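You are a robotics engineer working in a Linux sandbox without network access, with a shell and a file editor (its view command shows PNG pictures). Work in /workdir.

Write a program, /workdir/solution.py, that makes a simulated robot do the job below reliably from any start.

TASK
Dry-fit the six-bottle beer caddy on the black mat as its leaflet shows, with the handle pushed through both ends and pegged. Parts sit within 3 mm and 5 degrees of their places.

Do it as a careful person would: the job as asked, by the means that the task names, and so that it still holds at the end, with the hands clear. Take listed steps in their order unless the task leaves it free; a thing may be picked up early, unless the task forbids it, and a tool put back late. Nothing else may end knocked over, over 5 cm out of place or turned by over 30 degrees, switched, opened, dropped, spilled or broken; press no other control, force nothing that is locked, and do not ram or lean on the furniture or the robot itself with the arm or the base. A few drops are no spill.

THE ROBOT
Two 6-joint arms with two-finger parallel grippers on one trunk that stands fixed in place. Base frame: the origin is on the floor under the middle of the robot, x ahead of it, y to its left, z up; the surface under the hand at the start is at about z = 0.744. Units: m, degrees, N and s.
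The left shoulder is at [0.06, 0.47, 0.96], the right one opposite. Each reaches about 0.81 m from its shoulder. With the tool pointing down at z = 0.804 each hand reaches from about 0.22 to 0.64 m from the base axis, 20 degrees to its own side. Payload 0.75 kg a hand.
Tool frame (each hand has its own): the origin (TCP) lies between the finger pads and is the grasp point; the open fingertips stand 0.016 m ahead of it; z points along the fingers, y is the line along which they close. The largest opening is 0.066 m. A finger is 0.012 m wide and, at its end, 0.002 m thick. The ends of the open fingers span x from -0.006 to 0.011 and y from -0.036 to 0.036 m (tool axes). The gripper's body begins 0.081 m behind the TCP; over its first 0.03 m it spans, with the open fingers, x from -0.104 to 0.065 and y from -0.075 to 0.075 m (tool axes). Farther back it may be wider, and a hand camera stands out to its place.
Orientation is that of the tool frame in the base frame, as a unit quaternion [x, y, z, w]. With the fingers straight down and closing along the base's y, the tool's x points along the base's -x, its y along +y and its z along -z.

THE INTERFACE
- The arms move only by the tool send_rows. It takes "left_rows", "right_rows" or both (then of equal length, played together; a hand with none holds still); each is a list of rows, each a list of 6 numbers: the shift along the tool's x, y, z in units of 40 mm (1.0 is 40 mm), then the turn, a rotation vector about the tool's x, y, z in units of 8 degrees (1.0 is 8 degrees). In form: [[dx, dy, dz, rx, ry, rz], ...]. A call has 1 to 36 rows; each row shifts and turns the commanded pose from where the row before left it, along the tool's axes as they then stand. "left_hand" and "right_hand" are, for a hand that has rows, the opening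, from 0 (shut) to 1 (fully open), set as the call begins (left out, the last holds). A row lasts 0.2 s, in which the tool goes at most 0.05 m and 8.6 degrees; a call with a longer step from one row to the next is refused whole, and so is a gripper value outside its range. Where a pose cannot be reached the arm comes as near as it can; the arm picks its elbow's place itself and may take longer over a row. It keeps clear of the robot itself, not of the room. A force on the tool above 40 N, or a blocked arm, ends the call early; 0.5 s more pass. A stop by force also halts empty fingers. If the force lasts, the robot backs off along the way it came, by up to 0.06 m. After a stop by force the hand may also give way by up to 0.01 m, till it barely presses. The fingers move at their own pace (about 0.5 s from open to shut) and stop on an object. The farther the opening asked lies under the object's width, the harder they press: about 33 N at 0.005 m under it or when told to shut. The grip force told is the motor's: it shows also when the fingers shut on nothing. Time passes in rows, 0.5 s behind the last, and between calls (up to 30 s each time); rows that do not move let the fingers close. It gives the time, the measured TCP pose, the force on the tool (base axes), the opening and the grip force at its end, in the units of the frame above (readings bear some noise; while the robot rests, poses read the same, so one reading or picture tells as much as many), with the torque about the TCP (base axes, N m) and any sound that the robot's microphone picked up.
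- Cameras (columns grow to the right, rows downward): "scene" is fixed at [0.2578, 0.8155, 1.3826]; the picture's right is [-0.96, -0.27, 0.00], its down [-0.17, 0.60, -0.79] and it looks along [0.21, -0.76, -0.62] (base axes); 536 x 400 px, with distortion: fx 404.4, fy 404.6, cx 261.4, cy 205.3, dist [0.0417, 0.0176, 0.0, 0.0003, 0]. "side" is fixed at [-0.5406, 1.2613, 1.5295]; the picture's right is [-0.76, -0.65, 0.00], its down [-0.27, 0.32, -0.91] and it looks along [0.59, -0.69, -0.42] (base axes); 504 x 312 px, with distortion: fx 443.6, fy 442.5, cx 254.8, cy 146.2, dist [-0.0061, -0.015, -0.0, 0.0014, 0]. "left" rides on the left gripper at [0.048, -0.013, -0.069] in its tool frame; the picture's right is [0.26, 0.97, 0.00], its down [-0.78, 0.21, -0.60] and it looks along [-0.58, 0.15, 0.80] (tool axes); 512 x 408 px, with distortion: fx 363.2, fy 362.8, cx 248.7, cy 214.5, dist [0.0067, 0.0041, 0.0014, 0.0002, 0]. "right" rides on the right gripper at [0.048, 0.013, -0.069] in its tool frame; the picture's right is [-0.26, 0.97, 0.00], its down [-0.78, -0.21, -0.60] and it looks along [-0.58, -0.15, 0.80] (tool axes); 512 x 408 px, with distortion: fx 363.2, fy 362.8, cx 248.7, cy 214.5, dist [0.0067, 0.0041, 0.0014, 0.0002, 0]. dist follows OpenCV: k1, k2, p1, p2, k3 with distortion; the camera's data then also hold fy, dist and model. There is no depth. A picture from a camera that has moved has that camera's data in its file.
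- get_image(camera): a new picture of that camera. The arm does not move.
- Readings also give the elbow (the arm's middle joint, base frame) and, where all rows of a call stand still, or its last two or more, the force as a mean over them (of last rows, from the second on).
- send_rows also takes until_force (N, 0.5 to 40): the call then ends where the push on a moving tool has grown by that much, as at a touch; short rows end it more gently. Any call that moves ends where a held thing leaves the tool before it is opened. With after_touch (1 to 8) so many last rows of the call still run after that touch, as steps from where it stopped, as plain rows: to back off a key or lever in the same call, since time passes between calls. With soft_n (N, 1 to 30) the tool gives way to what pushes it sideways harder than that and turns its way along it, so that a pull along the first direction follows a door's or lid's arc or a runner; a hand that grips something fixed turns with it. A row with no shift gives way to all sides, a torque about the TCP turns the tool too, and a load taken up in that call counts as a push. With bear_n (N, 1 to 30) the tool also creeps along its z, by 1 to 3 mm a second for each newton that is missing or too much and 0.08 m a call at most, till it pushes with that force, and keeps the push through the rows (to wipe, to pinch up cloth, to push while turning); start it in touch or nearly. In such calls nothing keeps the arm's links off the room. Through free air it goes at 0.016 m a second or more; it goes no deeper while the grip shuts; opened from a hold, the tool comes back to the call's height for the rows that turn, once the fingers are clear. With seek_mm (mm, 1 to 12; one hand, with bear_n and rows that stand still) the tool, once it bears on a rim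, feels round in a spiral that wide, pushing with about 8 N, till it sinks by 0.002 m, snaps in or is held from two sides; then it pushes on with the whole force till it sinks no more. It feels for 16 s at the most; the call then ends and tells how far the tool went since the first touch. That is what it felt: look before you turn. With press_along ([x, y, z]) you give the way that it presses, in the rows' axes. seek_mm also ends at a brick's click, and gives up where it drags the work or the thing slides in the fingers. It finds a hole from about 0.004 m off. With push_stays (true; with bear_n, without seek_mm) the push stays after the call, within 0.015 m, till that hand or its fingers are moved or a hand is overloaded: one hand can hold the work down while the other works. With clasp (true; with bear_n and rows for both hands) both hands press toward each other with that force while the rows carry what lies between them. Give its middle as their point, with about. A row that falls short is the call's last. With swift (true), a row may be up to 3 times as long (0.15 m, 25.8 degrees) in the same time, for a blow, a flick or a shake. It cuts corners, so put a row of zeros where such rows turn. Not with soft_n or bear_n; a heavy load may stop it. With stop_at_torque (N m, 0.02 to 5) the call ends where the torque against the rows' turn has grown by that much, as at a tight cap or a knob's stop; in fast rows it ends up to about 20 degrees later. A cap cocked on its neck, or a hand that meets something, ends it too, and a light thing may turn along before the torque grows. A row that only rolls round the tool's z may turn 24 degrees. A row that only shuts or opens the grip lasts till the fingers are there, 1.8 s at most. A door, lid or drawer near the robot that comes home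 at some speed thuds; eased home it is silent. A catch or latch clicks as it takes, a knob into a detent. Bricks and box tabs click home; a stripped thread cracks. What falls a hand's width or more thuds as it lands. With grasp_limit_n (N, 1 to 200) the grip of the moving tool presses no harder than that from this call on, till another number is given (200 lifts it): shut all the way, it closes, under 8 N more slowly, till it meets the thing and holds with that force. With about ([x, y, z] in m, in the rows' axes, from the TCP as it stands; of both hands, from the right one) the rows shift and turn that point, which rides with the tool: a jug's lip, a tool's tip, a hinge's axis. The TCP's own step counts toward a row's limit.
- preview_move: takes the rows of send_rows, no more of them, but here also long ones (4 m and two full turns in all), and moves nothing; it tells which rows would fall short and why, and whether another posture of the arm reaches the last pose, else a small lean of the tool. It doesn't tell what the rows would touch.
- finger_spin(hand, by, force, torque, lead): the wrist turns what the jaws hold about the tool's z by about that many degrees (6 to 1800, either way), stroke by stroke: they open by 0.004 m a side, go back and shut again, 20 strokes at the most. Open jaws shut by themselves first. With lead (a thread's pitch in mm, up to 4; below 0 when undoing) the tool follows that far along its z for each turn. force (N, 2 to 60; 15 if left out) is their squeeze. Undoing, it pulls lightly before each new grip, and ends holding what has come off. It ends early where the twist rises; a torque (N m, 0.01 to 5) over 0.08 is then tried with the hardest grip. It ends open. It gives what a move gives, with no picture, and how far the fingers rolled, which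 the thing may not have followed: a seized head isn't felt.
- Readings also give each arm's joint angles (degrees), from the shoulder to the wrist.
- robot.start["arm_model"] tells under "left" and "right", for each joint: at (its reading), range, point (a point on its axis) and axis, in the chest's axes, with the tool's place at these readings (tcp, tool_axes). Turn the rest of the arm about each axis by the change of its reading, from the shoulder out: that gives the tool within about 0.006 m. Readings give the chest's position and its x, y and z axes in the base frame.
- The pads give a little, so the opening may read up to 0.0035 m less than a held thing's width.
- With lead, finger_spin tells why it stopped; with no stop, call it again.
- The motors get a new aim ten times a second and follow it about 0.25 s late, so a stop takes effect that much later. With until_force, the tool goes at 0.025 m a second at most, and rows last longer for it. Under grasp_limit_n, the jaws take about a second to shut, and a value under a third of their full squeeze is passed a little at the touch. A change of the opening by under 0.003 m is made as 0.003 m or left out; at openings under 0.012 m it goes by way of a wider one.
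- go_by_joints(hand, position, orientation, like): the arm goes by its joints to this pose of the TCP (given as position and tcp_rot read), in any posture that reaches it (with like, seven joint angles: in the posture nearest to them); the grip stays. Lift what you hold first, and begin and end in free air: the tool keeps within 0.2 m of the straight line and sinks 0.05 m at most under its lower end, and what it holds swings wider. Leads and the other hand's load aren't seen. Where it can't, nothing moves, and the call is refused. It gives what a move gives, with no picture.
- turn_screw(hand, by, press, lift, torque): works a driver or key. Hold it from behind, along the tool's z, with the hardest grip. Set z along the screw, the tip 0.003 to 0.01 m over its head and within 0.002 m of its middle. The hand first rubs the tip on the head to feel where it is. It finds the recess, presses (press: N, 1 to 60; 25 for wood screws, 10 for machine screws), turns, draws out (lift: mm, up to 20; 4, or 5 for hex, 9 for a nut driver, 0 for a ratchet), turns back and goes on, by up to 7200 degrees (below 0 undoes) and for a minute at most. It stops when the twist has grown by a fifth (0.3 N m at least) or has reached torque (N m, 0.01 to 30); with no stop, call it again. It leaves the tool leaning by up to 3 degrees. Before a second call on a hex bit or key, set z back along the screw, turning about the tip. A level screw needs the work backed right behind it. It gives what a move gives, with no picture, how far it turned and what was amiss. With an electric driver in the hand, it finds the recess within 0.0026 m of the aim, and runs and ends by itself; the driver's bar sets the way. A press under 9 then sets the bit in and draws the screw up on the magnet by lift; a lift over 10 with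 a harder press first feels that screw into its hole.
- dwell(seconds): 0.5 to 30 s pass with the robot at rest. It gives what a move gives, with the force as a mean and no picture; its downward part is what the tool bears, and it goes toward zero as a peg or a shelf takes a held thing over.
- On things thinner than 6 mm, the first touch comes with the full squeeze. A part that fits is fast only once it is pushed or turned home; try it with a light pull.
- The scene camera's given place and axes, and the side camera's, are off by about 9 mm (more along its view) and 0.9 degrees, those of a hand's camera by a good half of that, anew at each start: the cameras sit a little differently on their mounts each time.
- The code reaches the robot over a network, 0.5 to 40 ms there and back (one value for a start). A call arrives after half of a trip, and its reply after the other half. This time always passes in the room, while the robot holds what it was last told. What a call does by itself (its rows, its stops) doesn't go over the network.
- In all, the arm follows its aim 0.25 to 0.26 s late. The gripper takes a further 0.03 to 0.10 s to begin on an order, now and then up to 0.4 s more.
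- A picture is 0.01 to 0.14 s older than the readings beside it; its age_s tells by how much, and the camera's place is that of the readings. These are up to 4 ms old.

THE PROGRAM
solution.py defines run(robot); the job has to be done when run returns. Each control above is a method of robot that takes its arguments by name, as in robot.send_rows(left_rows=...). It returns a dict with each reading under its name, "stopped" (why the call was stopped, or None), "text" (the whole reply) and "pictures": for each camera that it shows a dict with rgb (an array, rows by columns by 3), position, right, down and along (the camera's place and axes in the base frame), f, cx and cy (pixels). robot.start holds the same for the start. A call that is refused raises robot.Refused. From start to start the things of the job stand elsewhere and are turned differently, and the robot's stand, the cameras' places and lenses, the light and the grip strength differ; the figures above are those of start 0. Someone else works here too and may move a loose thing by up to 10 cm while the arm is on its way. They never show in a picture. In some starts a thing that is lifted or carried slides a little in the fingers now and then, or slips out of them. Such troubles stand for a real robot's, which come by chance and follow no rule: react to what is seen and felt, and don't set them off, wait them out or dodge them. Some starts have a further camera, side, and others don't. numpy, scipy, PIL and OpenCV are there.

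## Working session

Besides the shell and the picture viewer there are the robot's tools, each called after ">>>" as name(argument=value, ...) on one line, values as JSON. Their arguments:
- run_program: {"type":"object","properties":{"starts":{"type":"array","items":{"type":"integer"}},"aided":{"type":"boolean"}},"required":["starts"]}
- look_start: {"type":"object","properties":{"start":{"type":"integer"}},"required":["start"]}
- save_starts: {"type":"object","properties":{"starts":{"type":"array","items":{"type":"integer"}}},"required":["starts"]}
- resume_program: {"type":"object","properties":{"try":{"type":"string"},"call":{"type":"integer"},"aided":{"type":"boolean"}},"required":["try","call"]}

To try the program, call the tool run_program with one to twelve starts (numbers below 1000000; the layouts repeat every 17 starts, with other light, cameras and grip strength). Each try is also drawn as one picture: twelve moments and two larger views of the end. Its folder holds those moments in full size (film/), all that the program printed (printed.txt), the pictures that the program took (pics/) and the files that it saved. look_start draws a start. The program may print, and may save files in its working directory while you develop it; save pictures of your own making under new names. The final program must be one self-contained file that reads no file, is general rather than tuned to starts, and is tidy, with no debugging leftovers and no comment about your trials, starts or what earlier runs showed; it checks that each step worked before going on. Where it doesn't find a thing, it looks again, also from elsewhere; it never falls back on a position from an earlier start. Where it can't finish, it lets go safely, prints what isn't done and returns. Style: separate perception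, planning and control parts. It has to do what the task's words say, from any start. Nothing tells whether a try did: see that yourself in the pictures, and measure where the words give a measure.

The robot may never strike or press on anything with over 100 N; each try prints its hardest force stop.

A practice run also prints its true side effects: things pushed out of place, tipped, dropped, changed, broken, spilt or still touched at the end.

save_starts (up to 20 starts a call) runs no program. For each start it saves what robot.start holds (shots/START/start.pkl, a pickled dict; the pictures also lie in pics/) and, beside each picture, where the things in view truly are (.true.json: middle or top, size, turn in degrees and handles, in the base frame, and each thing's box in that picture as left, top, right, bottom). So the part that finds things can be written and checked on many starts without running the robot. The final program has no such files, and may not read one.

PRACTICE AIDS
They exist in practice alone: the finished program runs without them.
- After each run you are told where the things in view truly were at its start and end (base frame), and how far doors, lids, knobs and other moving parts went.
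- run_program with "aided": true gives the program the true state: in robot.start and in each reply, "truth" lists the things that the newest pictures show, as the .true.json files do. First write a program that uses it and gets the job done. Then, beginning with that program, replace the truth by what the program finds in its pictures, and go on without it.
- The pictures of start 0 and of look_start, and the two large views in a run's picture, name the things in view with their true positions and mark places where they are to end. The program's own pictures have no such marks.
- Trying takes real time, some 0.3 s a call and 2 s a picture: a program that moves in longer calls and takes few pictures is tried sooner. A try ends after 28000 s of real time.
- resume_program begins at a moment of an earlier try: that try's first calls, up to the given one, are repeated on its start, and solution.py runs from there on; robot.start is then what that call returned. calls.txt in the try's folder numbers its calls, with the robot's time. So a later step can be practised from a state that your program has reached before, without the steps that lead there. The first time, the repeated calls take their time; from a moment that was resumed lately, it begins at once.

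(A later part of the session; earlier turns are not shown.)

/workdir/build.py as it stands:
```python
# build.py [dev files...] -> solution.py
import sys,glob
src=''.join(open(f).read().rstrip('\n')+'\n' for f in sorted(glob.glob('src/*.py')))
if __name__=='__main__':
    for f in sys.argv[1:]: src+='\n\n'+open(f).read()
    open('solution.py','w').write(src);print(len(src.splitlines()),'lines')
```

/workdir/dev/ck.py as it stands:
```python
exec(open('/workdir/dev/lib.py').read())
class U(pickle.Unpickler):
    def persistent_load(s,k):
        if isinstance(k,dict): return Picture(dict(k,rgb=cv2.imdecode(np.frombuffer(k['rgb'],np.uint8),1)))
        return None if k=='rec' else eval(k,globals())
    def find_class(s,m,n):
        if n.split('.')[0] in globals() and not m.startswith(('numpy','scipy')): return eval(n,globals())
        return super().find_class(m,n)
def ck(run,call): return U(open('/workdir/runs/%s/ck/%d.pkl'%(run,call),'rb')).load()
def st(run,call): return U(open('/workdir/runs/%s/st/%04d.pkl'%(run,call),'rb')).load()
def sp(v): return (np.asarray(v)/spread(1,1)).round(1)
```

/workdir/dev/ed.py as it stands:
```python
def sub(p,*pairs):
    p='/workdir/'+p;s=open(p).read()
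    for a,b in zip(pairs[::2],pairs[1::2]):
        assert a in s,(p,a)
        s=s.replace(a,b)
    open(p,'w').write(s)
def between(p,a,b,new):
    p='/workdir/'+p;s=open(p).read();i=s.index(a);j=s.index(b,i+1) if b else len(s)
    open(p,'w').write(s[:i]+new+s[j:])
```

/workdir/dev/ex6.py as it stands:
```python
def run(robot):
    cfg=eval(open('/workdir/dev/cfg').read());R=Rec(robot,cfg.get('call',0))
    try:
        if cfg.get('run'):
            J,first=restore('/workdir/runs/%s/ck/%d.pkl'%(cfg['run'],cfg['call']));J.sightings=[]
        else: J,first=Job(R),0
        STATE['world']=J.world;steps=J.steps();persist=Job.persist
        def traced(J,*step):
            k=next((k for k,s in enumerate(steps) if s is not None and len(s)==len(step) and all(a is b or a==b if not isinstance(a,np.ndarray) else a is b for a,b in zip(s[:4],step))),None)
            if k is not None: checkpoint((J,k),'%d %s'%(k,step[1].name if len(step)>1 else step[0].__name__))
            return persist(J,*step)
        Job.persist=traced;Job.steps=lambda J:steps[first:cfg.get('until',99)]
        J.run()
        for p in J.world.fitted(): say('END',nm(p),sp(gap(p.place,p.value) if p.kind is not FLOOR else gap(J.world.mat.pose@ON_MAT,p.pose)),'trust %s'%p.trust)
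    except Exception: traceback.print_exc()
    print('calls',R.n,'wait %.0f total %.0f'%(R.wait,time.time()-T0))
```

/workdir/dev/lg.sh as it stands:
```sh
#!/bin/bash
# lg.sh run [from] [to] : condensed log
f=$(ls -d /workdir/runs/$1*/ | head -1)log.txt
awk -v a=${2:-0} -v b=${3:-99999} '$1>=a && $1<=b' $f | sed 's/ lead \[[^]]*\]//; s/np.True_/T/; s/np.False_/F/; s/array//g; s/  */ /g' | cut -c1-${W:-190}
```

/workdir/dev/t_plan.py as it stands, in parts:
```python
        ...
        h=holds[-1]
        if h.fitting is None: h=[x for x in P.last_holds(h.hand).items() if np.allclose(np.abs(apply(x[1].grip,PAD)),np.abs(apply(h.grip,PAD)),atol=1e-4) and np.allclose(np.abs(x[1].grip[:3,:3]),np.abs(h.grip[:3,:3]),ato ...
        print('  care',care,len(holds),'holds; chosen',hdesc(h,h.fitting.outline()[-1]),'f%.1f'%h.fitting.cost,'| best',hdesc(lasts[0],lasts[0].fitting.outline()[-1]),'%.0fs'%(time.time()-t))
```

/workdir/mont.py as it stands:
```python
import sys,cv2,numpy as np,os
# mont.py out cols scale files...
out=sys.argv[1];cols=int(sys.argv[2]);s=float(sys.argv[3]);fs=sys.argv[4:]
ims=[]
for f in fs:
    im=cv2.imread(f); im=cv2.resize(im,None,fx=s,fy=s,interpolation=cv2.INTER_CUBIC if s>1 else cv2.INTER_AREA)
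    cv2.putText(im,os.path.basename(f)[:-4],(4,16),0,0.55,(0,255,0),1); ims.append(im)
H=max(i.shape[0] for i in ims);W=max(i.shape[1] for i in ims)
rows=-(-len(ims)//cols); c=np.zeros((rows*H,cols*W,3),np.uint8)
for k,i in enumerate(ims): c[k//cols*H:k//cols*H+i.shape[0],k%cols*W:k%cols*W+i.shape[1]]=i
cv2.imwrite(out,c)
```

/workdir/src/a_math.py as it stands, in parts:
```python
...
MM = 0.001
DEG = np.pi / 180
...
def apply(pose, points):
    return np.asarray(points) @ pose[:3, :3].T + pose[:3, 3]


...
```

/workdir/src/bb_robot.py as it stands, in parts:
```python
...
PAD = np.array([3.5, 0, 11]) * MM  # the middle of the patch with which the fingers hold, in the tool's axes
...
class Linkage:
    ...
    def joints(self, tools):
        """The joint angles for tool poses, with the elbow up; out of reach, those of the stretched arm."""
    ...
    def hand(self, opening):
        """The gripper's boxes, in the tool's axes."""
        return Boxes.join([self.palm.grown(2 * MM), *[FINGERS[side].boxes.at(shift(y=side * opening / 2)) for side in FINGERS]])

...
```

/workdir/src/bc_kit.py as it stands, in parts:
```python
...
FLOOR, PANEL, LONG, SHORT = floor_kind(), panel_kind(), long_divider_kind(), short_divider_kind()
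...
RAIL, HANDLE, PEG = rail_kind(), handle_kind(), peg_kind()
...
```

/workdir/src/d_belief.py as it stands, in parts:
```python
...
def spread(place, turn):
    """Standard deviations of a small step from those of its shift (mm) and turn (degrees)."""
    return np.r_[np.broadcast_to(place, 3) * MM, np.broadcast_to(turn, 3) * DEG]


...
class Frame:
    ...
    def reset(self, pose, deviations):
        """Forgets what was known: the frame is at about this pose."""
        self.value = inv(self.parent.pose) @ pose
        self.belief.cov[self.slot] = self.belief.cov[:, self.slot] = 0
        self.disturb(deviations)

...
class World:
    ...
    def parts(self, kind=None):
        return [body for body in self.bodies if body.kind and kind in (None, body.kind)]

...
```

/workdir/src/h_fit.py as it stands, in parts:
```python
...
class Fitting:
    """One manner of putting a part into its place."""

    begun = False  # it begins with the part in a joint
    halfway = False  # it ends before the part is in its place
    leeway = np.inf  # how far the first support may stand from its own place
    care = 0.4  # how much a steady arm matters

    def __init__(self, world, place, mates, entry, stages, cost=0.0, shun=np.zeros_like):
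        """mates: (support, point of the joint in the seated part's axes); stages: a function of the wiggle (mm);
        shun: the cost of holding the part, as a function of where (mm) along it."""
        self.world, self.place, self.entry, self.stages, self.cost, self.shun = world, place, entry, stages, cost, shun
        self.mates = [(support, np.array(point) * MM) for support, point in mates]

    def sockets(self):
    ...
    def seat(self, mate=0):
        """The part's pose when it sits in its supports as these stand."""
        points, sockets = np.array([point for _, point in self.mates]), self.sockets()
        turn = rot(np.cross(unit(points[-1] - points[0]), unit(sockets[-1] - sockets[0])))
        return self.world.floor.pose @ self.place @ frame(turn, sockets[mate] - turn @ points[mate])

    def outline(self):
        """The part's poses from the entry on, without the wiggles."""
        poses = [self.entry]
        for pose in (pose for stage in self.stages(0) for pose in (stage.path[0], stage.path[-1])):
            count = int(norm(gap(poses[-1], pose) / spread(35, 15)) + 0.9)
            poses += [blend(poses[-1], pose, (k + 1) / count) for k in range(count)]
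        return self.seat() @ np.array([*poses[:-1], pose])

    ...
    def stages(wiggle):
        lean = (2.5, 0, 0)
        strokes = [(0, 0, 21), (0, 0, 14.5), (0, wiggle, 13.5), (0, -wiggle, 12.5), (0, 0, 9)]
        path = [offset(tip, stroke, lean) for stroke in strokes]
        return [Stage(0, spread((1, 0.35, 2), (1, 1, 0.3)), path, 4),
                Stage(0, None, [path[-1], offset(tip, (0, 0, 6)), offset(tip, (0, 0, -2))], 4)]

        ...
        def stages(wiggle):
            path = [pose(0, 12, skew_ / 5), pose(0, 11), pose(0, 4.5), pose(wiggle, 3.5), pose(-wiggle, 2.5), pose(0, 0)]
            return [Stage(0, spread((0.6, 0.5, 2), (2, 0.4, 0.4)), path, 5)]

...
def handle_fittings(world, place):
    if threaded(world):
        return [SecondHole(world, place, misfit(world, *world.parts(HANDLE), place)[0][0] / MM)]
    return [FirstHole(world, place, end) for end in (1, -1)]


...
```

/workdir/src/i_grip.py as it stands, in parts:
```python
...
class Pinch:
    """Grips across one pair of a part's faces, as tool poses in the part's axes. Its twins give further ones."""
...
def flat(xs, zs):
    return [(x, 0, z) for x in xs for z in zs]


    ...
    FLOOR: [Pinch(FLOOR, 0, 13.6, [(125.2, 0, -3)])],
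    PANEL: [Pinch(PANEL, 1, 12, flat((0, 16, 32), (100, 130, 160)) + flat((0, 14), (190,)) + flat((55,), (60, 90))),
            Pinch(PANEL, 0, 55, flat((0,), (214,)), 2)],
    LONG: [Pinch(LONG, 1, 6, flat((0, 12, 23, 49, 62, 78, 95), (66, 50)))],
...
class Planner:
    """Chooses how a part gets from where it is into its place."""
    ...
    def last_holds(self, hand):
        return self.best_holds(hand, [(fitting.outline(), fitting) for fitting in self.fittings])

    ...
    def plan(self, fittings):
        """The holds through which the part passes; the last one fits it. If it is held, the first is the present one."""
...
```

```bash
cd /workdir && sed -i 's/^        if h.fitting is None: h=/        if len(holds)>1: h=min(P.last_holds(h.hand).values(),key=lambda x:abs(x.cost-h.cost))\n        if h.fitting is None: h=/' dev/t_plan.py && python3 dev/t_plan.py 024_start52 "[0,0.4,1]" 78 114 156 184 210 248 318 341 395 417 472 565 629 | cut -c1-200
```

```text
78 end panel [112.   0.   0.]
  care 0 1 holds; chosen right c[  0.   0. 130.] tilt 68 head -3 q[ 51.  39.  90. -93.  49. -57.] cost 0.0 f0.0 | best right c[  0.   0. 130.] tilt 75 head -3 q[  52.   42.   91. -103.   55.  -48.] co
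  care 0.4 1 holds; chosen right c[  0.   0. 190.] tilt 83 head -3 q[  52.   37.   92. -107.   59.  -48.] cost 0.6 f0.0 | best right c[  0.   0. 190.] tilt 90 head -3 q[  53.   40.   92. -114.   65.  
  care 1 1 holds; chosen right c[  0.   0. 190.] tilt 83 head -3 q[  52.   37.   92. -107.   59.  -48.] cost 1.5 f0.0 | best right c[  0.   0. 190.] tilt 90 head -3 q[  53.   40.   92. -114.   65.  13
114 end panel [-112.    0.    0.]
  care 0 2 holds; chosen left c[  0.   0. 190.] tilt 38 head -3 q[ 43.  35.  65. -30.  53.  53.] cost 0.0 f0.0 | best left c[  0.   0. 130.] tilt 75 head -3 q[  50.   42.   92. -112.   49.  -44.] cost
  care 0.4 2 holds; chosen left c[  0.   0. 130.] tilt 75 head -3 q[  50.   42.   92. -112.   49.  -44.] cost 0.6 f0.0 | best left c[  0.   0. 190.] tilt 90 head -3 q[  50.   39.   93. -123.   60.  14
  care 1 2 holds; chosen left c[  0.   0. 130.] tilt 75 head -3 q[  50.   42.   92. -112.   49.  -44.] cost 1.6 f0.0 | best left c[  0.   0. 190.] tilt 90 head -3 q[  50.   39.   93. -123.   60.  142.
156 long divider [ 0.  0. -6.]
  care 0 1 holds; chosen right c[-12.   0.  66.] tilt 29 head 48 q[ 45.  57.  48.   2.  47. -47.] cost 2.0 f1.9 | best right c[-12.   0.  66.] tilt 29 head 48 q[ 45.  57.  48.   2.  47. -47.] cost 2.0
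  care 0.4 1 holds; chosen right c[-23.   0.  66.] tilt 35 head 57 q[ 44.  55.  52.  12.  39. -56.] cost 3.0 f1.9 | best right c[-23.   0.  66.] tilt 35 head 57 q[ 44.  55.  52.  12.  39. -56.] cost 3
  care 1 1 holds; chosen right c[-23.   0.  66.] tilt 35 head 57 q[ 44.  55.  52.  12.  39. -56.] cost 4.5 f1.9 | best right c[-23.   0.  66.] tilt 35 head 57 q[ 44.  55.  52.  12.  39. -56.] cost 4.5
184 short divider [36.  0.  0.]
  care 0 1 holds; chosen right c[-40.   0.  61.] tilt 38 head -3 q[  54.   51.   63.  -41.   52. -101.] cost 0.0 f0.0 | best right c[-40.   0.  48.] tilt 68 head -3 q[ 60.  56.  73. -88.  56. 123.] co
  care 0.4 1 holds; chosen right c[-40.   0.  61.] tilt 60 head -3 q[ 58.  52.  72. -77.  52. 112.] cost 0.8 f0.0 | best right c[-57.   0.  61.] tilt 75 head -3 q[ 62.  56.  77. -95.  62. 130.] cost 0
  care 1 1 holds; chosen right c[-57.   0.  61.] tilt 60 head -3 q[ 60.  51.  75. -77.  53. 114.] cost 1.9 f0.0 | best right c[-57.   0.  61.] tilt 75 head -3 q[ 62.  56.  77. -95.  62. 130.] cost 1.9
210 short divider [-36.   0.   0.]
  care 0 1 holds; chosen right c[-57.   0.  61.] tilt 53 head -3 q[ 62.  64.  43. -57.  60. -90.] cost 2.3 f0.0 | best left c[-40.   0.  48.] tilt 68 head -3 q[ 58.  54.  78. -95.  49. 126.] cost 0.0 
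  care 0.4 1 holds; chosen right c[-57.   0.  61.] tilt 53 head -3 q[ 62.  64.  43. -57.  60. -90.] cost 3.7 f0.0 | best left c[-57.   0.  61.] tilt 75 head -3 q[  61.   54.   82. -103.   57.  135.] c
  care 1 2 holds; chosen left c[-57.   0.  61.] tilt 75 head -3 q[  61.   54.   82. -103.   57.  135.] cost 1.7 f0.0 | best left c[-57.   0.  61.] tilt 75 head -3 q[  61.   54.   82. -103.   57.  135.
248 pale slat [ 0. 76. 25.]
  care 0 2 holds; chosen right c[125.   0.   9.] tilt 66 head 87 q[  14.   60.   50.   72.   66. -103.] cost 9.8 f4.5 | best right c[125.   0.   9.] tilt 66 head 87 q[  14.   60.   50.   72.   66. -10
  care 0.4 2 holds; chosen right c[125.   0.   9.] tilt 66 head 87 q[14. 61. 50. 72. 66. 76.] cost 11.2 f4.5 | best right c[125.   0.   9.] tilt 66 head 87 q[  14.   60.   50.   72.   66. -103.] cost 
  care 1 2 holds; chosen right c[125.   0.   9.] tilt 66 head 87 q[14. 61. 50. 72. 66. 76.] cost 12.9 f4.5 | best right c[125.   0.   9.] tilt 66 head 87 q[  14.   60.   50.   72.   66. -103.] cost 12
318 pale slat [  0. -76.  25.]
  care 0 1 holds; chosen left c[ 0. -0.  7.] tilt 23 head -93 q[ 43.  58.  44.  19.  65. -57.] cost 2.1 f1.5 | best left c[ 0. -0.  7.] tilt 23 head -93 q[ 43.  58.  44.  19.  65. -57.] cost 2.1 3s
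  care 0.4 1 holds; chosen left c[0. 0. 7.] tilt 23 head -93 q[ 43.  58.  44.  19.  65. -57.] cost 3.8 f1.5 | best right c[-18.   0.   7.] tilt 30 head 87 q[ 43.  55.  52.  25.  53. -56.] cost 3.5 3s
  care 1 1 holds; chosen left c[0. 0. 7.] tilt 23 head -93 q[ 43.  58.  44.  19.  65. -57.] cost 6.3 f1.5 | best right c[-18.   0.   7.] tilt 30 head 87 q[ 43.  55.  52.  25.  53. -56.] cost 5.4 3s
341 red slat [ 0. 76. 51.]
  care 0 2 holds; chosen right c[125.   0.   9.] tilt 66 head 87 q[  14.   60.   50.   72.   66. -103.] cost 8.1 f2.7 | best right c[125.   0.   9.] tilt 66 head 87 q[  14.   60.   50.   72.   66. -10
  care 0.4 2 holds; chosen right c[125.   0.   9.] tilt 66 head 87 q[  14.   60.   50.   72.   66. -103.] cost 9.3 f2.7 | best right c[125.   0.   9.] tilt 66 head 87 q[  14.   60.   50.   72.   66. -
  care 1 2 holds; chosen right c[125.   0.   9.] tilt 66 head 87 q[  14.   60.   50.   72.   66. -103.] cost 11.1 f2.7 | best right c[125.   0.   9.] tilt 66 head 87 q[  14.   60.   50.   72.   66. -1
395 red slat [  0. -76.  51.]
  care 0 1 holds; chosen left c[0. 0. 7.] tilt 22 head -93 q[ 43.  57.  44.  19.  65. -56.] cost 0.7 f0.0 | best right c[0. 0. 7.] tilt 23 head 87 q[ 43.  55.  48.  18.  61. -50.] cost 0.1 3s
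  care 0.4 1 holds; chosen left c[0. 0. 7.] tilt 22 head -93 q[ 43.  57.  44.  19.  65. -56.] cost 2.3 f0.0 | best right c[0. 0. 7.] tilt 23 head 87 q[ 43.  55.  48.  18.  61. -50.] cost 1.5 3s
  care 1 1 holds; chosen left c[0. 0. 7.] tilt 22 head -93 q[ 43.  57.  44.  19.  65. -56.] cost 4.8 f0.0 | best right c[0. 0. 7.] tilt 23 head 87 q[ 43.  55.  48.  18.  61. -50.] cost 3.6 3s
417 pale slat [ 0. 76. 77.]
  care 0 2 holds; chosen right c[125.   0.   9.] tilt 66 head 87 q[  14.   60.   50.   72.   66. -103.] cost 6.4 f1.0 | best right c[125.   0.   9.] tilt 66 head 87 q[  14.   60.   50.   72.   66. -10
  care 0.4 2 holds; chosen right c[125.   0.   9.] tilt 66 head 87 q[  14.   60.   50.   72.   66. -103.] cost 7.6 f1.0 | best right c[125.   0.   9.] tilt 66 head 87 q[  14.   60.   50.   72.   66. -
  care 1 2 holds; chosen right c[125.   0.   9.] tilt 66 head 87 q[  14.   60.   50.   72.   66. -103.] cost 9.4 f1.0 | best right c[125.   0.   9.] tilt 66 head 87 q[  14.   60.   50.   72.   66. -10
472 pale slat [  0. -76.  77.]
  care 0 1 holds; chosen left c[-18.   0.   7.] tilt 15 head -93 q[ 43.  58.  37.  12.  76. -52.] cost 1.4 f0.0 | best right c[0. 0. 7.] tilt 23 head 87 q[ 43.  53.  47.  17.  64. -49.] cost 0.0 2s
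  care 0.4 1 holds; chosen left c[-18.   0.  -7.] tilt 16 head -93 q[ 43.  57.  38.  13.  75. -52.] cost 3.7 f1.0 | best right c[0. 0. 7.] tilt 23 head 87 q[ 43.  53.  47.  17.  64. -49.] cost 1.4 2s
  care 1 1 holds; chosen left c[-18.   0.   7.] tilt 22 head -93 q[ 41.  52.  49.  19.  66. -58.] cost 3.8 f0.0 | best right c[18.  0.  7.] tilt 23 head 87 q[ 42.  50.  54.  18.  61. -51.] cost 3.3 2s
565 top rail [ 0. 84. 96.]
  care 0 1 holds; chosen right c[126.   0.   0.] tilt 52 head 87 q[16. 63. 40. 54. 67. 92.] cost 7.6 f0.0 | best right c[126.   0.   0.] tilt 60 head 87 q[15. 63. 44. 64. 66. 84.] cost 7.5 0s
  care 0.4 1 holds; chosen right c[126.   0.   0.] tilt 52 head 87 q[16. 63. 40. 54. 67. 92.] cost 9.3 f0.0 | best right c[126.   0.   0.] tilt 60 head 87 q[15. 63. 44. 64. 66. 84.] cost 9.0 0s
  care 1 1 holds; chosen right c[126.   0.   0.] tilt 52 head 87 q[16. 63. 40. 54. 67. 92.] cost 11.6 f0.0 | best right c[126.   0.   0.] tilt 60 head 87 q[15. 63. 44. 64. 66. 84.] cost 11.1 0s
629 top rail [  0. -84.  96.]
  care 0 1 holds; chosen right c[0. 0. 0.] tilt 15 head 87 q[ 45.  55.  40.  11.  73. 137.] cost 1.7 f0.0 | best right c[0. 0. 0.] tilt 23 head 87 q[ 43.  49.  53.  18.  62. 131.] cost 1.7 1s
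  care 0.4 1 holds; chosen right c[0. 0. 0.] tilt 23 head 87 q[ 43.  49.  53.  18.  62. 131.] cost 2.8 f0.0 | best right c[ 0. -0.  0.] tilt 38 head 87 q[ 40.  44.  68.  38.  47. -67.] cost 2.6 1s
  care 1 1 holds; chosen right c[0. 0. 0.] tilt 23 head 87 q[ 43.  49.  53.  18.  62. 131.] cost 4.4 f0.0 | best right c[ 0. -0.  0.] tilt 38 head 87 q[ 40.  44.  68.  38.  47. -67.] cost 3.9 1s
```

```bash
cd /workdir && cat > /tmp/e2.py <<'E'
exec(open('/workdir/dev/ed.py').read())
sub('src/h_fit.py','care = 0.4  #','care = 0.6  #')
sub('src/i_grip.py','''flat((0, 16, 32), (100, 130, 160)) + flat((0, 14), (190,)) + flat((55,), (60, 90))),
            Pinch(PANEL, 0, 55''','''flat((0, 16, 32), (100, 130, 160)) + flat((55,), (60, 90))),
            Pinch(PANEL, 1, 12, flat((0, 14), (190,)), 0.2), Pinch(PANEL, 0, 55''')
E
python3 /tmp/e2.py; cat > /tmp/t.py <<'E'
exec(open('/workdir/dev/ck.py').read())
def hdesc(h,pose):
    T=pose@h.grip;return '%s c%s tilt %.0f head %.0f q%s cost %.1f'%(h.hand.name,(apply(h.grip,PAD)/MM).round(0),np.arccos(-T[2,2])/DEG,np.arctan2(T[1,2],T[0,2])/DEG,(h.hand.linkage.joints(T)/DEG).round(0),h.cost)
J,k=ck('024_start52',683);W=J.world;H=W.parts(HANDLE)[0];place=HANDLE.places[0]
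for F in handle_fittings(W,place):
  for pose in (F.outline()[-1],F.seat()@F.pose(141)):
    H.reset(pose@HANDLE.twins[2],spread(1,1));G=handle_fittings(W,place);P=Planner(W,H);t=time.time();h,=P.plan(G)
    print(F.end,G[0].end,G[0].reached,len(G[0].stages(0)),len(G[0].outline()),hdesc(h,H.pose),hdesc(h,G[0].outline()[-1]),time.time()-t)
    for x in sorted([x for hand in W.hands.values() for x in P.last_holds(hand).values()],key=lambda x:x.cost)[1:4]: print('    ',hdesc(x,H.pose))
E
python3 /tmp/t.py; grep CHECKPOINT runs/024_start44/log.txt | tail -5
```

```text
1 1 35.10651341963769 4 7 left c[78.  0.  0.] tilt 90 head -26 q[  49.   38.   90. -145.   44.   63.] cost 2.9 left c[78.  0.  0.] tilt 90 head -26 q[  57.   53.   60. -122.   38.   39.] cost 2.9 0.11961245536804199
     left c[78.  0.  0.] tilt 90 head -26 q[  49.   38.   90. -145.   44.   63.] cost 2.9
     left c[78.  0.  0.] tilt 90 head -18 q[  52.   40.   86. -131.   48.   53.] cost 3.1
     left c[78.  0.  0.] tilt 90 head -18 q[  52.   40.   86. -131.   48.   53.] cost 3.1
1 1 140.80643149883358 1 2 right c[78.  0.  0.] tilt 90 head -18 q[  58.   51.   65.  -96.   77. -154.] cost 3.0 right c[78.  0.  0.] tilt 90 head -18 q[  57.   50.   67.  -97.   77. -153.] cost 3.0 0.19786787033081055
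     right c[78.  0.  0.] tilt 90 head -18 q[  58.   51.   65.  -96.   77. -154.] cost 3.0
     right c[78.  0.  0.] tilt 90 head -11 q[  57.   47.   72. -101.   70.   31.] cost 3.0
     right c[78.  0.  0.] tilt 90 head -11 q[  57.   47.   72. -101.   70.   31.] cost 3.0
-1 -1 33.59055788210041 4 7 right c[-78.   0.  -0.] tilt 90 head 19 q[  51.   38.   90. -135.   48.   56.] cost 3.0 right c[-78.   0.  -0.] tilt 90 head 19 q[  58.   56.   55. -114.   43.   31.] cost 3.0 0.1354203224182129
     right c[-78.   0.   0.] tilt 90 head 19 q[  51.   38.   90. -135.   48.   56.] cost 3.0
     right c[-78.   0.   0.] tilt 90 head 12 q[  53.   40.   87. -124.   53. -132.] cost 4.0
     right c[-78.   0.  -0.] tilt 90 head 12 q[  53.   40.   87. -124.   53. -132.] cost 4.0
-1 -1 139.2904759612963 1 2 left c[-78.   0.  -0.] tilt 90 head 12 q[  57.   49.   68. -100.   71. -151.] cost 2.8 left c[-78.   0.  -0.] tilt 90 head 12 q[  56.   48.   70. -101.   71. -150.] cost 2.8 0.1944882869720459
     left c[-78.   0.   0.] tilt 90 head 12 q[  57.   49.   68. -100.   71. -151.] cost 2.8
     left c[-78.   0.   0.] tilt 90 head 4 q[  56.   45.   75. -106.   64.   34.] cost 2.9
     left c[-78.   0.  -0.] tilt 90 head 4 q[  56.   45.   75. -106.   64.   34.] cost 2.9
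 538   782 CHECKPOINT 13 top rail 538
 586   839 CHECKPOINT 14 top rail 586
 629   896 CHECKPOINT 15 handle 629
 901  1325 CHECKPOINT 16 peg 901
 957  1389 CHECKPOINT 17 peg 957
```

```bash
cd /workdir && echo "dict(run='024_start44', call=629)" > dev/cfg && python3 build.py dev/trace.py dev/ex6.py
```

```text
3365 lines
```

>>> resume_program(try="024_start44", call=629)

```text
start 44: the program ran to its end; ended at 2038 s after 579 calls; force stops 0; side effects: none; picture: runs/027_start44/film.png
truly, at the start (base frame, m): caddy floor middle [0.552, -0.002, 0.751], turned -90.0 degrees; end panel middle [0.505, -0.332, 0.874], turned 0.0 degrees; pale slat middle [0.419, 0.395, 0.763], turned 0.0 degrees; red slat middle [0.419, 0.227, 0.763], turned 0.0 degrees; pale slat middle [0.419, 0.311, 0.763], turned 0.0 degrees; top rail middle [0.347, -0.002, 0.757], turned -90.0 degrees; short divider middle [0.505, -0.207, 0.781], turned 0.0 degrees; handle peg middle [0.522, 0.423, 0.766], turned 19.0 degrees; end panel middle [0.505, -0.395, 0.874], turned 0.0 degrees; pale slat middle [0.419, 0.353, 0.763], turned 0.0 degrees; red slat middle [0.419, 0.185, 0.763], turned 0.0 degrees; pale slat middle [0.419, 0.269, 0.763], turned 0.0 degrees; top rail middle [0.406, 0.002, 0.757], turned -85.0 degrees; short divider middle [0.505, -0.267, 0.781], turned 0.0 degrees; handle peg middle [0.639, 0.206, 0.766], turned -126.0 degrees; long divider middle [0.335, -0.292, 0.786], turned -90.0 degrees
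truly, at the end (base frame, m): caddy floor middle [0.553, -0.018, 0.751], turned -81.0 degrees; end panel middle [0.569, -0.129, 0.872], turned 9.0 degrees; pale slat middle [0.478, -0.03, 0.837], turned 98.0 degrees; red slat middle [0.478, -0.03, 0.811], turned 98.0 degrees; pale slat middle [0.477, -0.03, 0.785], turned 99.0 degrees; top rail middle [0.469, -0.031, 0.855], turned -81.0 degrees; short divider middle [0.559, -0.053, 0.795], turned 8.0 degrees; handle peg middle [0.522, 0.423, 0.766], turned 19.0 degrees; end panel middle [0.536, 0.093, 0.872], turned -171.0 degrees; pale slat middle [0.627, -0.006, 0.837], turned 98.0 degrees; red slat middle [0.628, -0.007, 0.811], turned 99.0 degrees; pale slat middle [0.628, -0.007, 0.785], turned 99.0 degrees; top rail middle [0.636, -0.005, 0.855], turned -82.0 degrees; short divider middle [0.547, 0.018, 0.795], turned 9.0 degrees; handle peg middle [0.639, 0.206, 0.766], turned -126.0 degrees; long divider middle [0.553, -0.017, 0.792], turned 99.0 degrees
Trouble: the handle does not go in
Trouble: the right hand does not get to where it is sent
Trouble: the right hand does not get to where it is sent
Trouble: the handle does not go in
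Trouble: no way was found to bring the handle into its place
Trouble: no way was found to bring the handle into its place
Trouble: no way was found to bring the handle into its place
Trouble: the handle does not go in
Trouble: the handle does not go in
Trouble: the handle does not go in
Giving up: too many tries have failed
Not done: one handle is not fitted; one peg is not fitted; one peg is not fitted; one end panel sits 5.1 mm and 1.6 degrees off
calls 1208 wait 688 total 1264
```

```bash
cd /workdir && W=190 dev/lg.sh 027_start44 629 760 | grep -v "travel\|best ->" | cut -c1-190 | head -170
```

```text
 629 418 CHECKPOINT 15 handle 629
 629 419 plan -> [('right', 0.3)]
 629 419 take handle0 right c[-35. 0. -0.] tilt 23 head 89 q[ 56. 34. 102. 27. 28. -55.] cost 0.3
 632 421 look -> right floor0 142/0.66 handle0 382/0.56
 633 421 glide -> right err [ 0.5 -0.9 -1.1] 0.5 F [-4. -7. 5.] w 46.0
 634 422 look -> right handle0 521/0.45
 635 423 glide -> right err [ 0.5 -1.1 0.2] 0.4 F [-5. -7. 6.] w 46.0
 635 423 settle [-0.9 0.5 0.6 0. 0.1 -0.4]
 635 423 settle -> [-0.9 0.5 0.6 0. 0.1 -0.4]
 636 423 grip -> right F [-3. -6. 2.] w 17.0
 636 423 take -> [-0.9 -0. 0.1 0. -0.2 0. ]
 637 424 glide -> right err [ 0.3 0.7 -0.3] 0.3 F [-0. 1. -9.] w 17.0
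 637 424 plan -> [('right', 3.1)]
 637 424 fit handle0 fitting 0.0 right c[-34. -0. 0.] tilt 23 head 84 q[ 27. 38. 49. 19. 81. -60.] cost 3.1
 638 426 line_up 
 641 430 look -> left end_panel0 958/0.64 red_slat0 61/0.39 pale_slat2 123/0.59 top_rail0 225/0.51 handle0 240/0.69 | inhand [-0.7 0.2 -0.5 0.6 -0.1 -0.1]
 642 431 look -> left end_panel0 959/0.51 red_slat0 61/0.47 pale_slat2 123/0.53 top_rail0 225/0.53 handle0 249/0.69 | inhand [-0.8 0.2 -0.5 0.7 -0.1 -0.2]
 643 432 look -> right floor0 272/0.67 end_panel0 488/0.55 end_panel1 85/0.51 red_slat1 62/0.57 pale_slat1 65/0.45 top_rail0 97/0.28 handle0 477/0.83 | inhand [ 2. 0.2 -1.6 0.3 -0. 0.1]
 646 438 look -> left end_panel0 1155/0.53 short_divider0 61/0.51 red_slat0 98/0.64 red_slat1 225/0.29 pale_slat0 84/0.68 pale_slat1 165/0.45 pale_slat2 65/0.68 pale_slat3 132/0.29 top_rail0
 647 439 regain -> ('handle0', True)
 647 439 look -> left end_panel0 1154/0.51 short_divider0 61/0.40 red_slat0 98/0.50 red_slat1 226/0.33 pale_slat0 84/0.56 pale_slat1 166/0.44 pale_slat2 63/0.55 pale_slat3 132/0.23 top_rail0
 648 441 look -> right floor0 272/0.67 end_panel0 468/0.54 end_panel1 91/0.48 red_slat1 62/0.61 pale_slat1 65/0.58 top_rail0 96/0.36 handle0 443/0.80 | inhand [ 7.6 -0.5 -1.5 -2.5 0.4 1.7]
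 650 444 look -> left floor0 631/0.47 end_panel0 1015/0.66 long_divider0 697/0.57 short_divider0 376/0.57 short_divider1 380/0.51 red_slat0 457/0.73 pale_slat0 383/0.56 pale_slat1 116/0.49 p
 651 445 glide -> right err [-0.1 -0.3 0.6] 0.3 F [-15. -4. -4.] w 17.0
 652 446 look -> left floor0 631/0.47 end_panel0 1014/0.66 long_divider0 709/0.59 short_divider0 376/0.59 short_divider1 380/0.50 red_slat0 457/0.75 pale_slat0 383/0.57 pale_slat1 116/0.57 p
 653 447 regain -> ('handle0', True)
 653 447 look -> right floor0 261/0.64 end_panel0 529/0.55 end_panel1 132/0.51 red_slat1 71/0.61 pale_slat1 68/0.62 top_rail1 147/0.61 handle0 501/0.40 | inhand [ 5.9 -0. -1.7 -2.9 -0.8 0.7]
 655 450 look -> left end_panel0 1227/0.71 pale_slat2 95/0.54 top_rail0 301/0.69 top_rail1 182/0.53 handle0 320/1.02 | inhand [ 2.2 0.3 -1.6 -1.7 -0.2 0.3]
 655 450 settle [ 2.7 3.1 -3.8 0.4 -1.6 -1.2]
 659 452 settle -> [-0. 0.5 0.6 0.5 -0.5 -0.7]
 660 453 look -> left end_panel0 1219/0.70 pale_slat2 95/0.60 top_rail0 301/0.70 top_rail1 181/0.56 handle0 315/0.84 | inhand [ 2.2 0.3 -1.6 -1.9 -0.2 0.4]
 660 453 settle [-0.1 0.6 0.6 0.2 -0.5 -0.7]
 664 455 settle -> [ 0.2 -1. 0.2 0.1 -0.3 -0.4]
 665 456 look -> left end_panel0 1182/0.70 pale_slat2 94/0.56 top_rail0 290/0.67 top_rail1 182/0.51 handle0 317/0.83 | inhand [ 2.1 0.3 -1.6 -2. -0.2 0.5]
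 665 456 settle [ 0.3 -1. 0.2 -0.1 -0.3 -0.5]
 669 457 settle -> [-0.8 -1.2 1.4 0.4 0.3 -0.1]
 669 457 line_up -> doubt 2.65
 669 457 stroke 
 670 461 glide -> right err [ 0.3 -1.6 -0.8] 0.4 F [-8. -2. -1.] w 17.0
 671 462 look -> left end_panel0 1162/0.71 pale_slat2 74/0.56 top_rail0 264/0.66 top_rail1 138/0.60 handle0 328/0.90 | inhand [ 1.3 0.3 -1.1 -2. -0.2 0.8]
 671 462 remainder -> 2.8 of 4.0 astray 0.9 off [ 2.8 0.5 -0.7 0.2 -0. -0. ]
 671 462 stroke -> True
 671 462 stroke 
 672 464 glide -> right err [ 0.3 -1.5 -0.1] 0.3 F [-14. -4. -3.] w 17.0
 673 465 look -> left end_panel0 1085/0.71 pale_slat2 74/0.58 top_rail0 240/0.69 top_rail1 138/0.62 handle0 375/0.84 | inhand [ 1.2 0.3 -0.9 -1.9 -0.2 0.6]
 673 465 remainder -> 2.6 of 5.0 astray 1.7 off [ 2.6 0.9 0. -0.1 -0.2 -0.3]
 673 465 stroke -> True
 673 465 stroke 
 674 467 glide -> right err [ 0.8 -1.2 0.3] 0.5 F [-9. -4. -0.] w 17.0
 675 468 look -> left end_panel0 1032/0.68 pale_slat2 74/0.69 top_rail0 264/0.69 top_rail1 130/0.66 handle0 377/0.86 | inhand [ 1.2 0.3 -0.9 -2. -0.2 0.7]
 675 468 remainder -> 1.0 of 9.0 astray 1.7 off [ 1. 1.1 -0. 0.4 -0.3 -0.1]
 675 468 stroke -> True
 675 468 stroke 
 676 470 glide -> right err [-0.1 -0.8 -0.3] 0.5 F [-16. -8. -4.] w 17.0
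 677 471 look -> left end_panel0 1035/0.66 pale_slat2 74/0.43! top_rail0 229/0.73 top_rail1 130/0.75 handle0 542/0.95 | inhand [ 1.5 0.3 -0.9 -2.3 -0.3 0.8]
 677 471 remainder -> 0.9 of 9.0 astray 1.6 off [ 0.9 0.2 -0.1 0.6 -0.3 -0.5]
 677 471 stroke -> True
 677 471 stroke 
 678 474 glide -> right err [-0.1 -0.9 -0.8] 0.4 F [-20. -10. -6.] w 17.0
 679 475 look -> left end_panel0 1009/0.68 pale_slat2 62/0.65 top_rail0 253/0.70 top_rail1 97/0.70 handle0 440/0.98 | inhand [ 1.6 0.3 -0.9 -2.4 -0.3 0.8]
 679 475 remainder -> -0.2 of 5.0 astray 2.1 off [-0.2 0.9 -0.7 0.3 -0.1 -0.4]
 679 475 stroke -> True
 680 476 grip -> right F [-18. -10. -5.] w 47.0
 681 477 glide -> right err [-0.4 0.3 -1.2] 0.1 F [21. 10. 3.] w 47.0
 682 478 look -> left end_panel0 1002/0.68 pale_slat2 63/0.64 top_rail0 230/0.66 top_rail1 97/0.73 handle0 465/0.99
 682 478 fit -> (([112.7, 0.5, 0.1, 0.2, 0.1, -0.3]), 'floor', ([ 0.2, -1.8, 0.7, 0.3, 0. , -3.3]))
 682 478 plan -> [('right', 3.0)]
 682 478 take handle0 right c[-78. 0. -0.] tilt 91 head 18 q[ 52. 38. 90. -133. 49. 54.] cost 3.0
 686 482 look -> right end_panel1 679/0.55 short_divider1 125/0.61 red_slat0 166/0.76 pale_slat2 187/0.77 top_rail0 409/0.68 handle0 291/0.95
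 687 483 glide -> right err [-0. -0.9 0.8] 0.2 F [-8. -8. 3.] w 46.0
 688 484 look -> right end_panel1 580/0.54 top_rail0 348/0.79 handle0 453/0.97
 689 484 glide -> right err [-0.1 -0.3 -0.9] 0.4 F [ -8. -10. 3.] w 46.0
 689 484 settle [-0.3 -1. 0.2 0.2 -0.1 -0.3]
 689 484 settle -> [-0.3 -1. 0.2 0.2 -0.1 -0.3]
 690 485 grip -> right F [-6. -8. 5.] w 17.3
 690 485 take -> [-0.4 0. 0.4 0. -0. -0. ]
 690 485 plan -> [('right', 3.0)]
 690 485 fit handle0 fitting 0.0 right c[-79. 0. -0.] tilt 91 head 18 q[ 58. 56. 54. -113. 44. 29.] cost 3.0
 691 486 glide -> right err [ 0.2 0.5 -0.9] 0.1 F [ 4. 6. -9.] w 17.3
 691 486 line_up 
 694 492 look -> left floor0 357/0.52 end_panel0 383/0.54 end_panel1 1106/0.53 red_slat1 66/0.35 pale_slat1 62/0.60 top_rail1 621/0.43 handle0 185/0.64 | inhand [-1.4 -0.1 1. 0.4 0.1 0.3]
 695 494 regain -> ('handle0', True)
 695 494 look -> left floor0 357/0.51 end_panel0 398/0.38 end_panel1 1107/0.29 red_slat1 66/0.47 pale_slat1 62/0.43 top_rail1 609/0.35 handle0 169/0.86 | inhand [-5.7 -1.3 4.4 0.6 0. 0.4]
 696 495 look -> right end_panel1 314/0.57 top_rail0 269/0.81 handle0 383/0.97 | inhand [-2.8 -1.1 2.8 1.1 -0. 0.3]
 698 500 look -> left floor0 100/0.15! end_panel0 685/0.47 end_panel1 876/0.64 long_divider0 389/0.60 short_divider0 437/0.49 short_divider1 207/0.62 red_slat1 134/0.71 pale_slat1 98/0.52 pa
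 699 502 glide -> right err [ 0.3 -2. -0.1] 0.4 F [-10. -14. 2.] w 17.3
 700 503 look -> left floor0 100/0.17! end_panel0 687/0.49 end_panel1 861/0.65 long_divider0 389/0.62 short_divider0 436/0.56 short_divider1 207/0.61 red_slat1 134/0.63 pale_slat1 98/0.55 pa
 701 504 look -> right end_panel1 521/0.51 top_rail0 181/0.69 handle0 391/0.68 | inhand [-1.1 -1.4 2.6 0.8 0.1 0.1]
 701 504 settle [-0.9 -0.1 -0.8 0.6 -0.5 0.4]
 705 507 settle -> [ 1. 0.3 -0.1 0.2 -0.3 0.1]
 706 508 look -> left floor0 100/0.23! end_panel0 687/0.50 end_panel1 842/0.66 long_divider0 389/0.60 short_divider0 436/0.55 short_divider1 207/0.64 red_slat1 145/0.67 pale_slat1 98/0.55 pa
 706 508 settle [ 1.2 0.5 -0.1 0.1 -0.3 0. ]
 710 512 settle -> [ 1.6 0.9 -0.3 -0.3 -0.4 -0. ]
 710 512 line_up -> doubt 1.66
 710 512 stroke 
 711 517 glide -> right err [ 3.8 -4.7 -0.1] 0.6 F [-12. -17. 3.] w 17.3
 712 518 look -> left floor0 99/0.17! end_panel0 679/0.48 end_panel1 816/0.67 long_divider0 414/0.64 short_divider0 437/0.50 short_divider1 275/0.64 red_slat1 181/0.66 pale_slat1 119/0.63 pa
 712 518 remainder -> 12.2 of 4.0 astray 5.9 off [12.1 1.9 0.5 0.8 -0.1 -1.6]
 712 518 stroke -> False
 713 520 glide -> right err [ 1.9 -1.3 -2.9] 0.9 F [ 6. 12. -7.] w 17.3
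 713 520 line_up 
 714 522 look -> left floor0 88/0.08! end_panel0 671/0.49 end_panel1 838/0.66 long_divider0 390/0.64 short_divider0 437/0.53 short_divider1 218/0.61 red_slat1 157/0.65 pale_slat1 110/0.55 pa
 715 524 look -> left floor0 88/0.06! end_panel0 671/0.51 end_panel1 837/0.67 long_divider0 390/0.64 short_divider0 437/0.54 short_divider1 218/0.60 red_slat1 157/0.65 pale_slat1 110/0.58 pa
 716 525 glide -> right err [ 0.1 0.6 -3.7] 0.8 F [ 9. 15. -10.] w 17.3
 717 526 look -> left floor0 99/0.27 end_panel0 678/0.52 end_panel1 838/0.65 long_divider0 390/0.62 short_divider0 437/0.52 short_divider1 218/0.62 red_slat1 157/0.63 pale_slat1 110/0.54 pal
 718 527 look -> right end_panel1 628/0.48 top_rail0 205/0.68 handle0 383/0.54 | inhand [-0.7 -1.3 2.5 0.4 -1.3 0.2]
 718 527 settle [ 1.9 -0.7 4.4 0.1 0.6 0.4]
 722 530 settle -> [ 1.1 -0.4 0.5 -0.2 -0.1 0.4]
 723 531 regain -> ('end_panel1', True)
 723 531 look -> left floor0 99/0.21! end_panel0 691/0.52 end_panel1 861/0.66 long_divider0 391/0.60 short_divider0 438/0.52 short_divider1 208/0.61 red_slat1 157/0.61 pale_slat1 96/0.51 pal
 723 531 settle [ 2. -0.2 0.7 -0.2 -0.2 0.4]
 727 534 settle -> [ 1. 1.3 1. -0.1 -0.1 -0.1]
 728 535 look -> left floor0 99/0.12! end_panel0 691/0.53 end_panel1 850/0.65 long_divider0 391/0.65 short_divider0 438/0.51 short_divider1 208/0.61 red_slat1 157/0.57 pale_slat1 97/0.49 pal
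 728 535 settle [ 0.9 1.3 1.1 -0.1 -0.1 -0.1]
 731 538 settle -> [ 0.1 0.3 0. 0.3 -0.3 0. ]
 731 538 line_up -> doubt 1.67
 731 538 stroke 
 732 543 glide -> right err [ 4.5 -5.3 2.2] 0.9 F [-11. -16. 1.] w 17.3
 733 544 look -> left floor0 110/0.34 end_panel0 682/0.54 end_panel1 825/0.69 long_divider0 415/0.63 short_divider0 438/0.55 short_divider1 276/0.65 red_slat1 181/0.65 pale_slat1 119/0.63 pa
 733 544 remainder -> 12.4 of 4.0 astray 8.0 off [12.3 2. 1.4 0.1 1. -2. ]
 733 544 stroke -> False
 734 546 glide -> right err [ 0.8 -0.7 0.1] 0.3 F [ 9. 18. -9.] w 17.3
 734 546 line_up 
 736 549 look -> left floor0 119/0.11! end_panel0 580/0.50 end_panel1 1212/0.47 long_divider0 194/0.47 short_divider0 292/-0.05! red_slat1 77/0.01! pale_slat1 73/0.06! top_rail0 405/0.65 top
 737 551 look -> left floor0 119/0.07! end_panel0 581/0.53 end_panel1 1245/0.46 long_divider0 194/0.53 short_divider0 292/-0.00! red_slat1 77/-0.06! pale_slat1 73/-0.03! top_rail0 406/0.66 t
 738 552 look -> right end_panel1 579/0.46 top_rail0 186/0.70 handle0 406/0.60 | inhand [-1.7 -1.1 1.9 0.1 -3.2 -0.2]
 740 558 look -> left floor0 125/0.34 end_panel0 288/0.54 end_panel1 931/0.43 long_divider0 92/0.54 short_divider0 199/0.50 short_divider1 76/0.58 red_slat1 209/0.40 pale_slat1 172/0.33 pale
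 741 559 glide -> right err [ 1.4 -1.9 -1.3] 0.5 F [10. 17. -9.] w 17.3
 742 560 look -> left floor0 126/0.47 end_panel0 361/0.52 end_panel1 931/0.46 long_divider0 92/0.52 short_divider0 199/0.50 short_divider1 76/0.68 red_slat1 210/0.44 pale_slat1 172/0.36 pale
 743 561 look -> right end_panel1 601/0.48 top_rail0 194/0.69 handle0 456/0.94 | inhand [ 1.7 -0. -1. -1.6 -4. -0.4]
 743 561 settle [ 1.7 -0.6 -1.7 -0.4 -0.8 0.2]
 747 564 settle -> [ 0.5 0.4 0.7 -0.5 -0.1 -0.2]
 748 565 look -> left floor0 114/0.56 end_panel0 364/0.52 end_panel1 931/0.50 long_divider0 92/0.52 short_divider0 199/0.50 short_divider1 76/0.69 red_slat1 219/0.39 pale_slat1 172/0.38 pale
 748 565 settle [ 0.4 0.5 0.8 -0.4 -0.1 -0.3]
 749 566 settle -> [-0.1 0.3 -0.2 -0.2 -0.3 -0.3]
 749 566 line_up -> doubt 1.24
 749 566 stroke 
 750 572 glide -> right err [ 3.8 -5.1 2.9] 1.2 F [-10. -14. 2.] w 17.3
 751 573 look -> left floor0 103/0.63 end_panel0 293/0.54 end_panel1 909/0.54 long_divider0 113/0.47 short_divider0 199/0.53 short_divider1 76/0.71 red_slat1 211/0.43 pale_slat1 173/0.35 pal
 751 573 remainder -> 11.1 of 4.0 astray 6.6 off [11. 1.9 0.2 -0.6 1.4 -1.4]
 751 573 stroke -> False
 752 575 glide -> right err [-0.2 -0.3 -0. ] 0.6 F [11. 18. -9.] w 17.3
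 752 575 line_up 
 753 577 look -> left floor0 114/0.57 end_panel0 373/0.56 end_panel1 926/0.54 long_divider0 93/0.51 short_divider0 199/0.51 short_divider1 76/0.73 red_slat1 220/0.46 pale_slat1 173/0.39 pale
 754 579 look -> left floor0 114/0.56 end_panel0 373/0.55 end_panel1 926/0.53 long_divider0 93/0.51 short_divider0 199/0.48 short_divider1 76/0.74 red_slat1 220/0.47 pale_slat1 161/0.40 pale
 755 580 glide -> right err [ 0.7 -1.8 -1.4] 1.0 F [ 2. 4. -10.] w 17.3
 756 581 look -> left floor0 115/0.43 end_panel0 356/0.55 end_panel1 931/0.55 long_divider0 93/0.52 short_divider0 199/0.45 short_divider1 76/0.75 red_slat1 220/0.47 pale_slat1 161/0.35 pale
 757 582 look -> right end_panel1 603/0.46 top_rail0 193/0.74 handle0 450/0.89 | inhand [ 0.9 -0.1 -0.4 -2.1 -4.9 -0.7]
 757 582 settle [ 1.7 -0.2 -1.8 0.1 -0.9 0.1]
```

```bash
cd /workdir && ls runs/027_start44/ov | sed -n 1,60p | tr '\n' ' '; python3 mont.py v/a.png 2 0.9 runs/027_start44/ov/0701_right.jpg runs/027_start44/ov/0706_left.jpg runs/027_start44/ov/0712_left.jpg runs/027_start44/ov/0748_left.jpg
```

```text
0632_right.jpg 0634_right.jpg 0641_left.jpg 0642_left.jpg 0643_right.jpg 0646_left.jpg 0647_left.jpg 0647_regain.jpg 0648_right.jpg 0650_left.jpg 0652_left.jpg 0653_regain.jpg 0653_right.jpg 0655_left.jpg 0660_left.jpg 0665_left.jpg 0671_left.jpg 0673_left.jpg 0675_left.jpg 0677_left.jpg 0679_left.jpg 0682_left.jpg 0686_right.jpg 0688_right.jpg 0694_left.jpg 0695_left.jpg 0695_regain.jpg 0696_right.jpg 0698_left.jpg 0700_left.jpg 0701_right.jpg 0706_left.jpg 0712_left.jpg 0714_left.jpg 0715_left.jpg 0717_left.jpg 0718_right.jpg 0723_left.jpg 0723_regain.jpg 0728_left.jpg 0733_left.jpg 0736_left.jpg 0737_left.jpg 0738_right.jpg 0740_left.jpg 0742_left.jpg 0743_right.jpg 0748_left.jpg 0751_left.jpg 0753_left.jpg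 0754_left.jpg 0756_left.jpg 0757_right.jpg 0762_left.jpg 0768_left.jpg 0770_right.jpg 0772_left.jpg 0772_regain.jpg 0773_left.jpg 0775_left.jpg 
```

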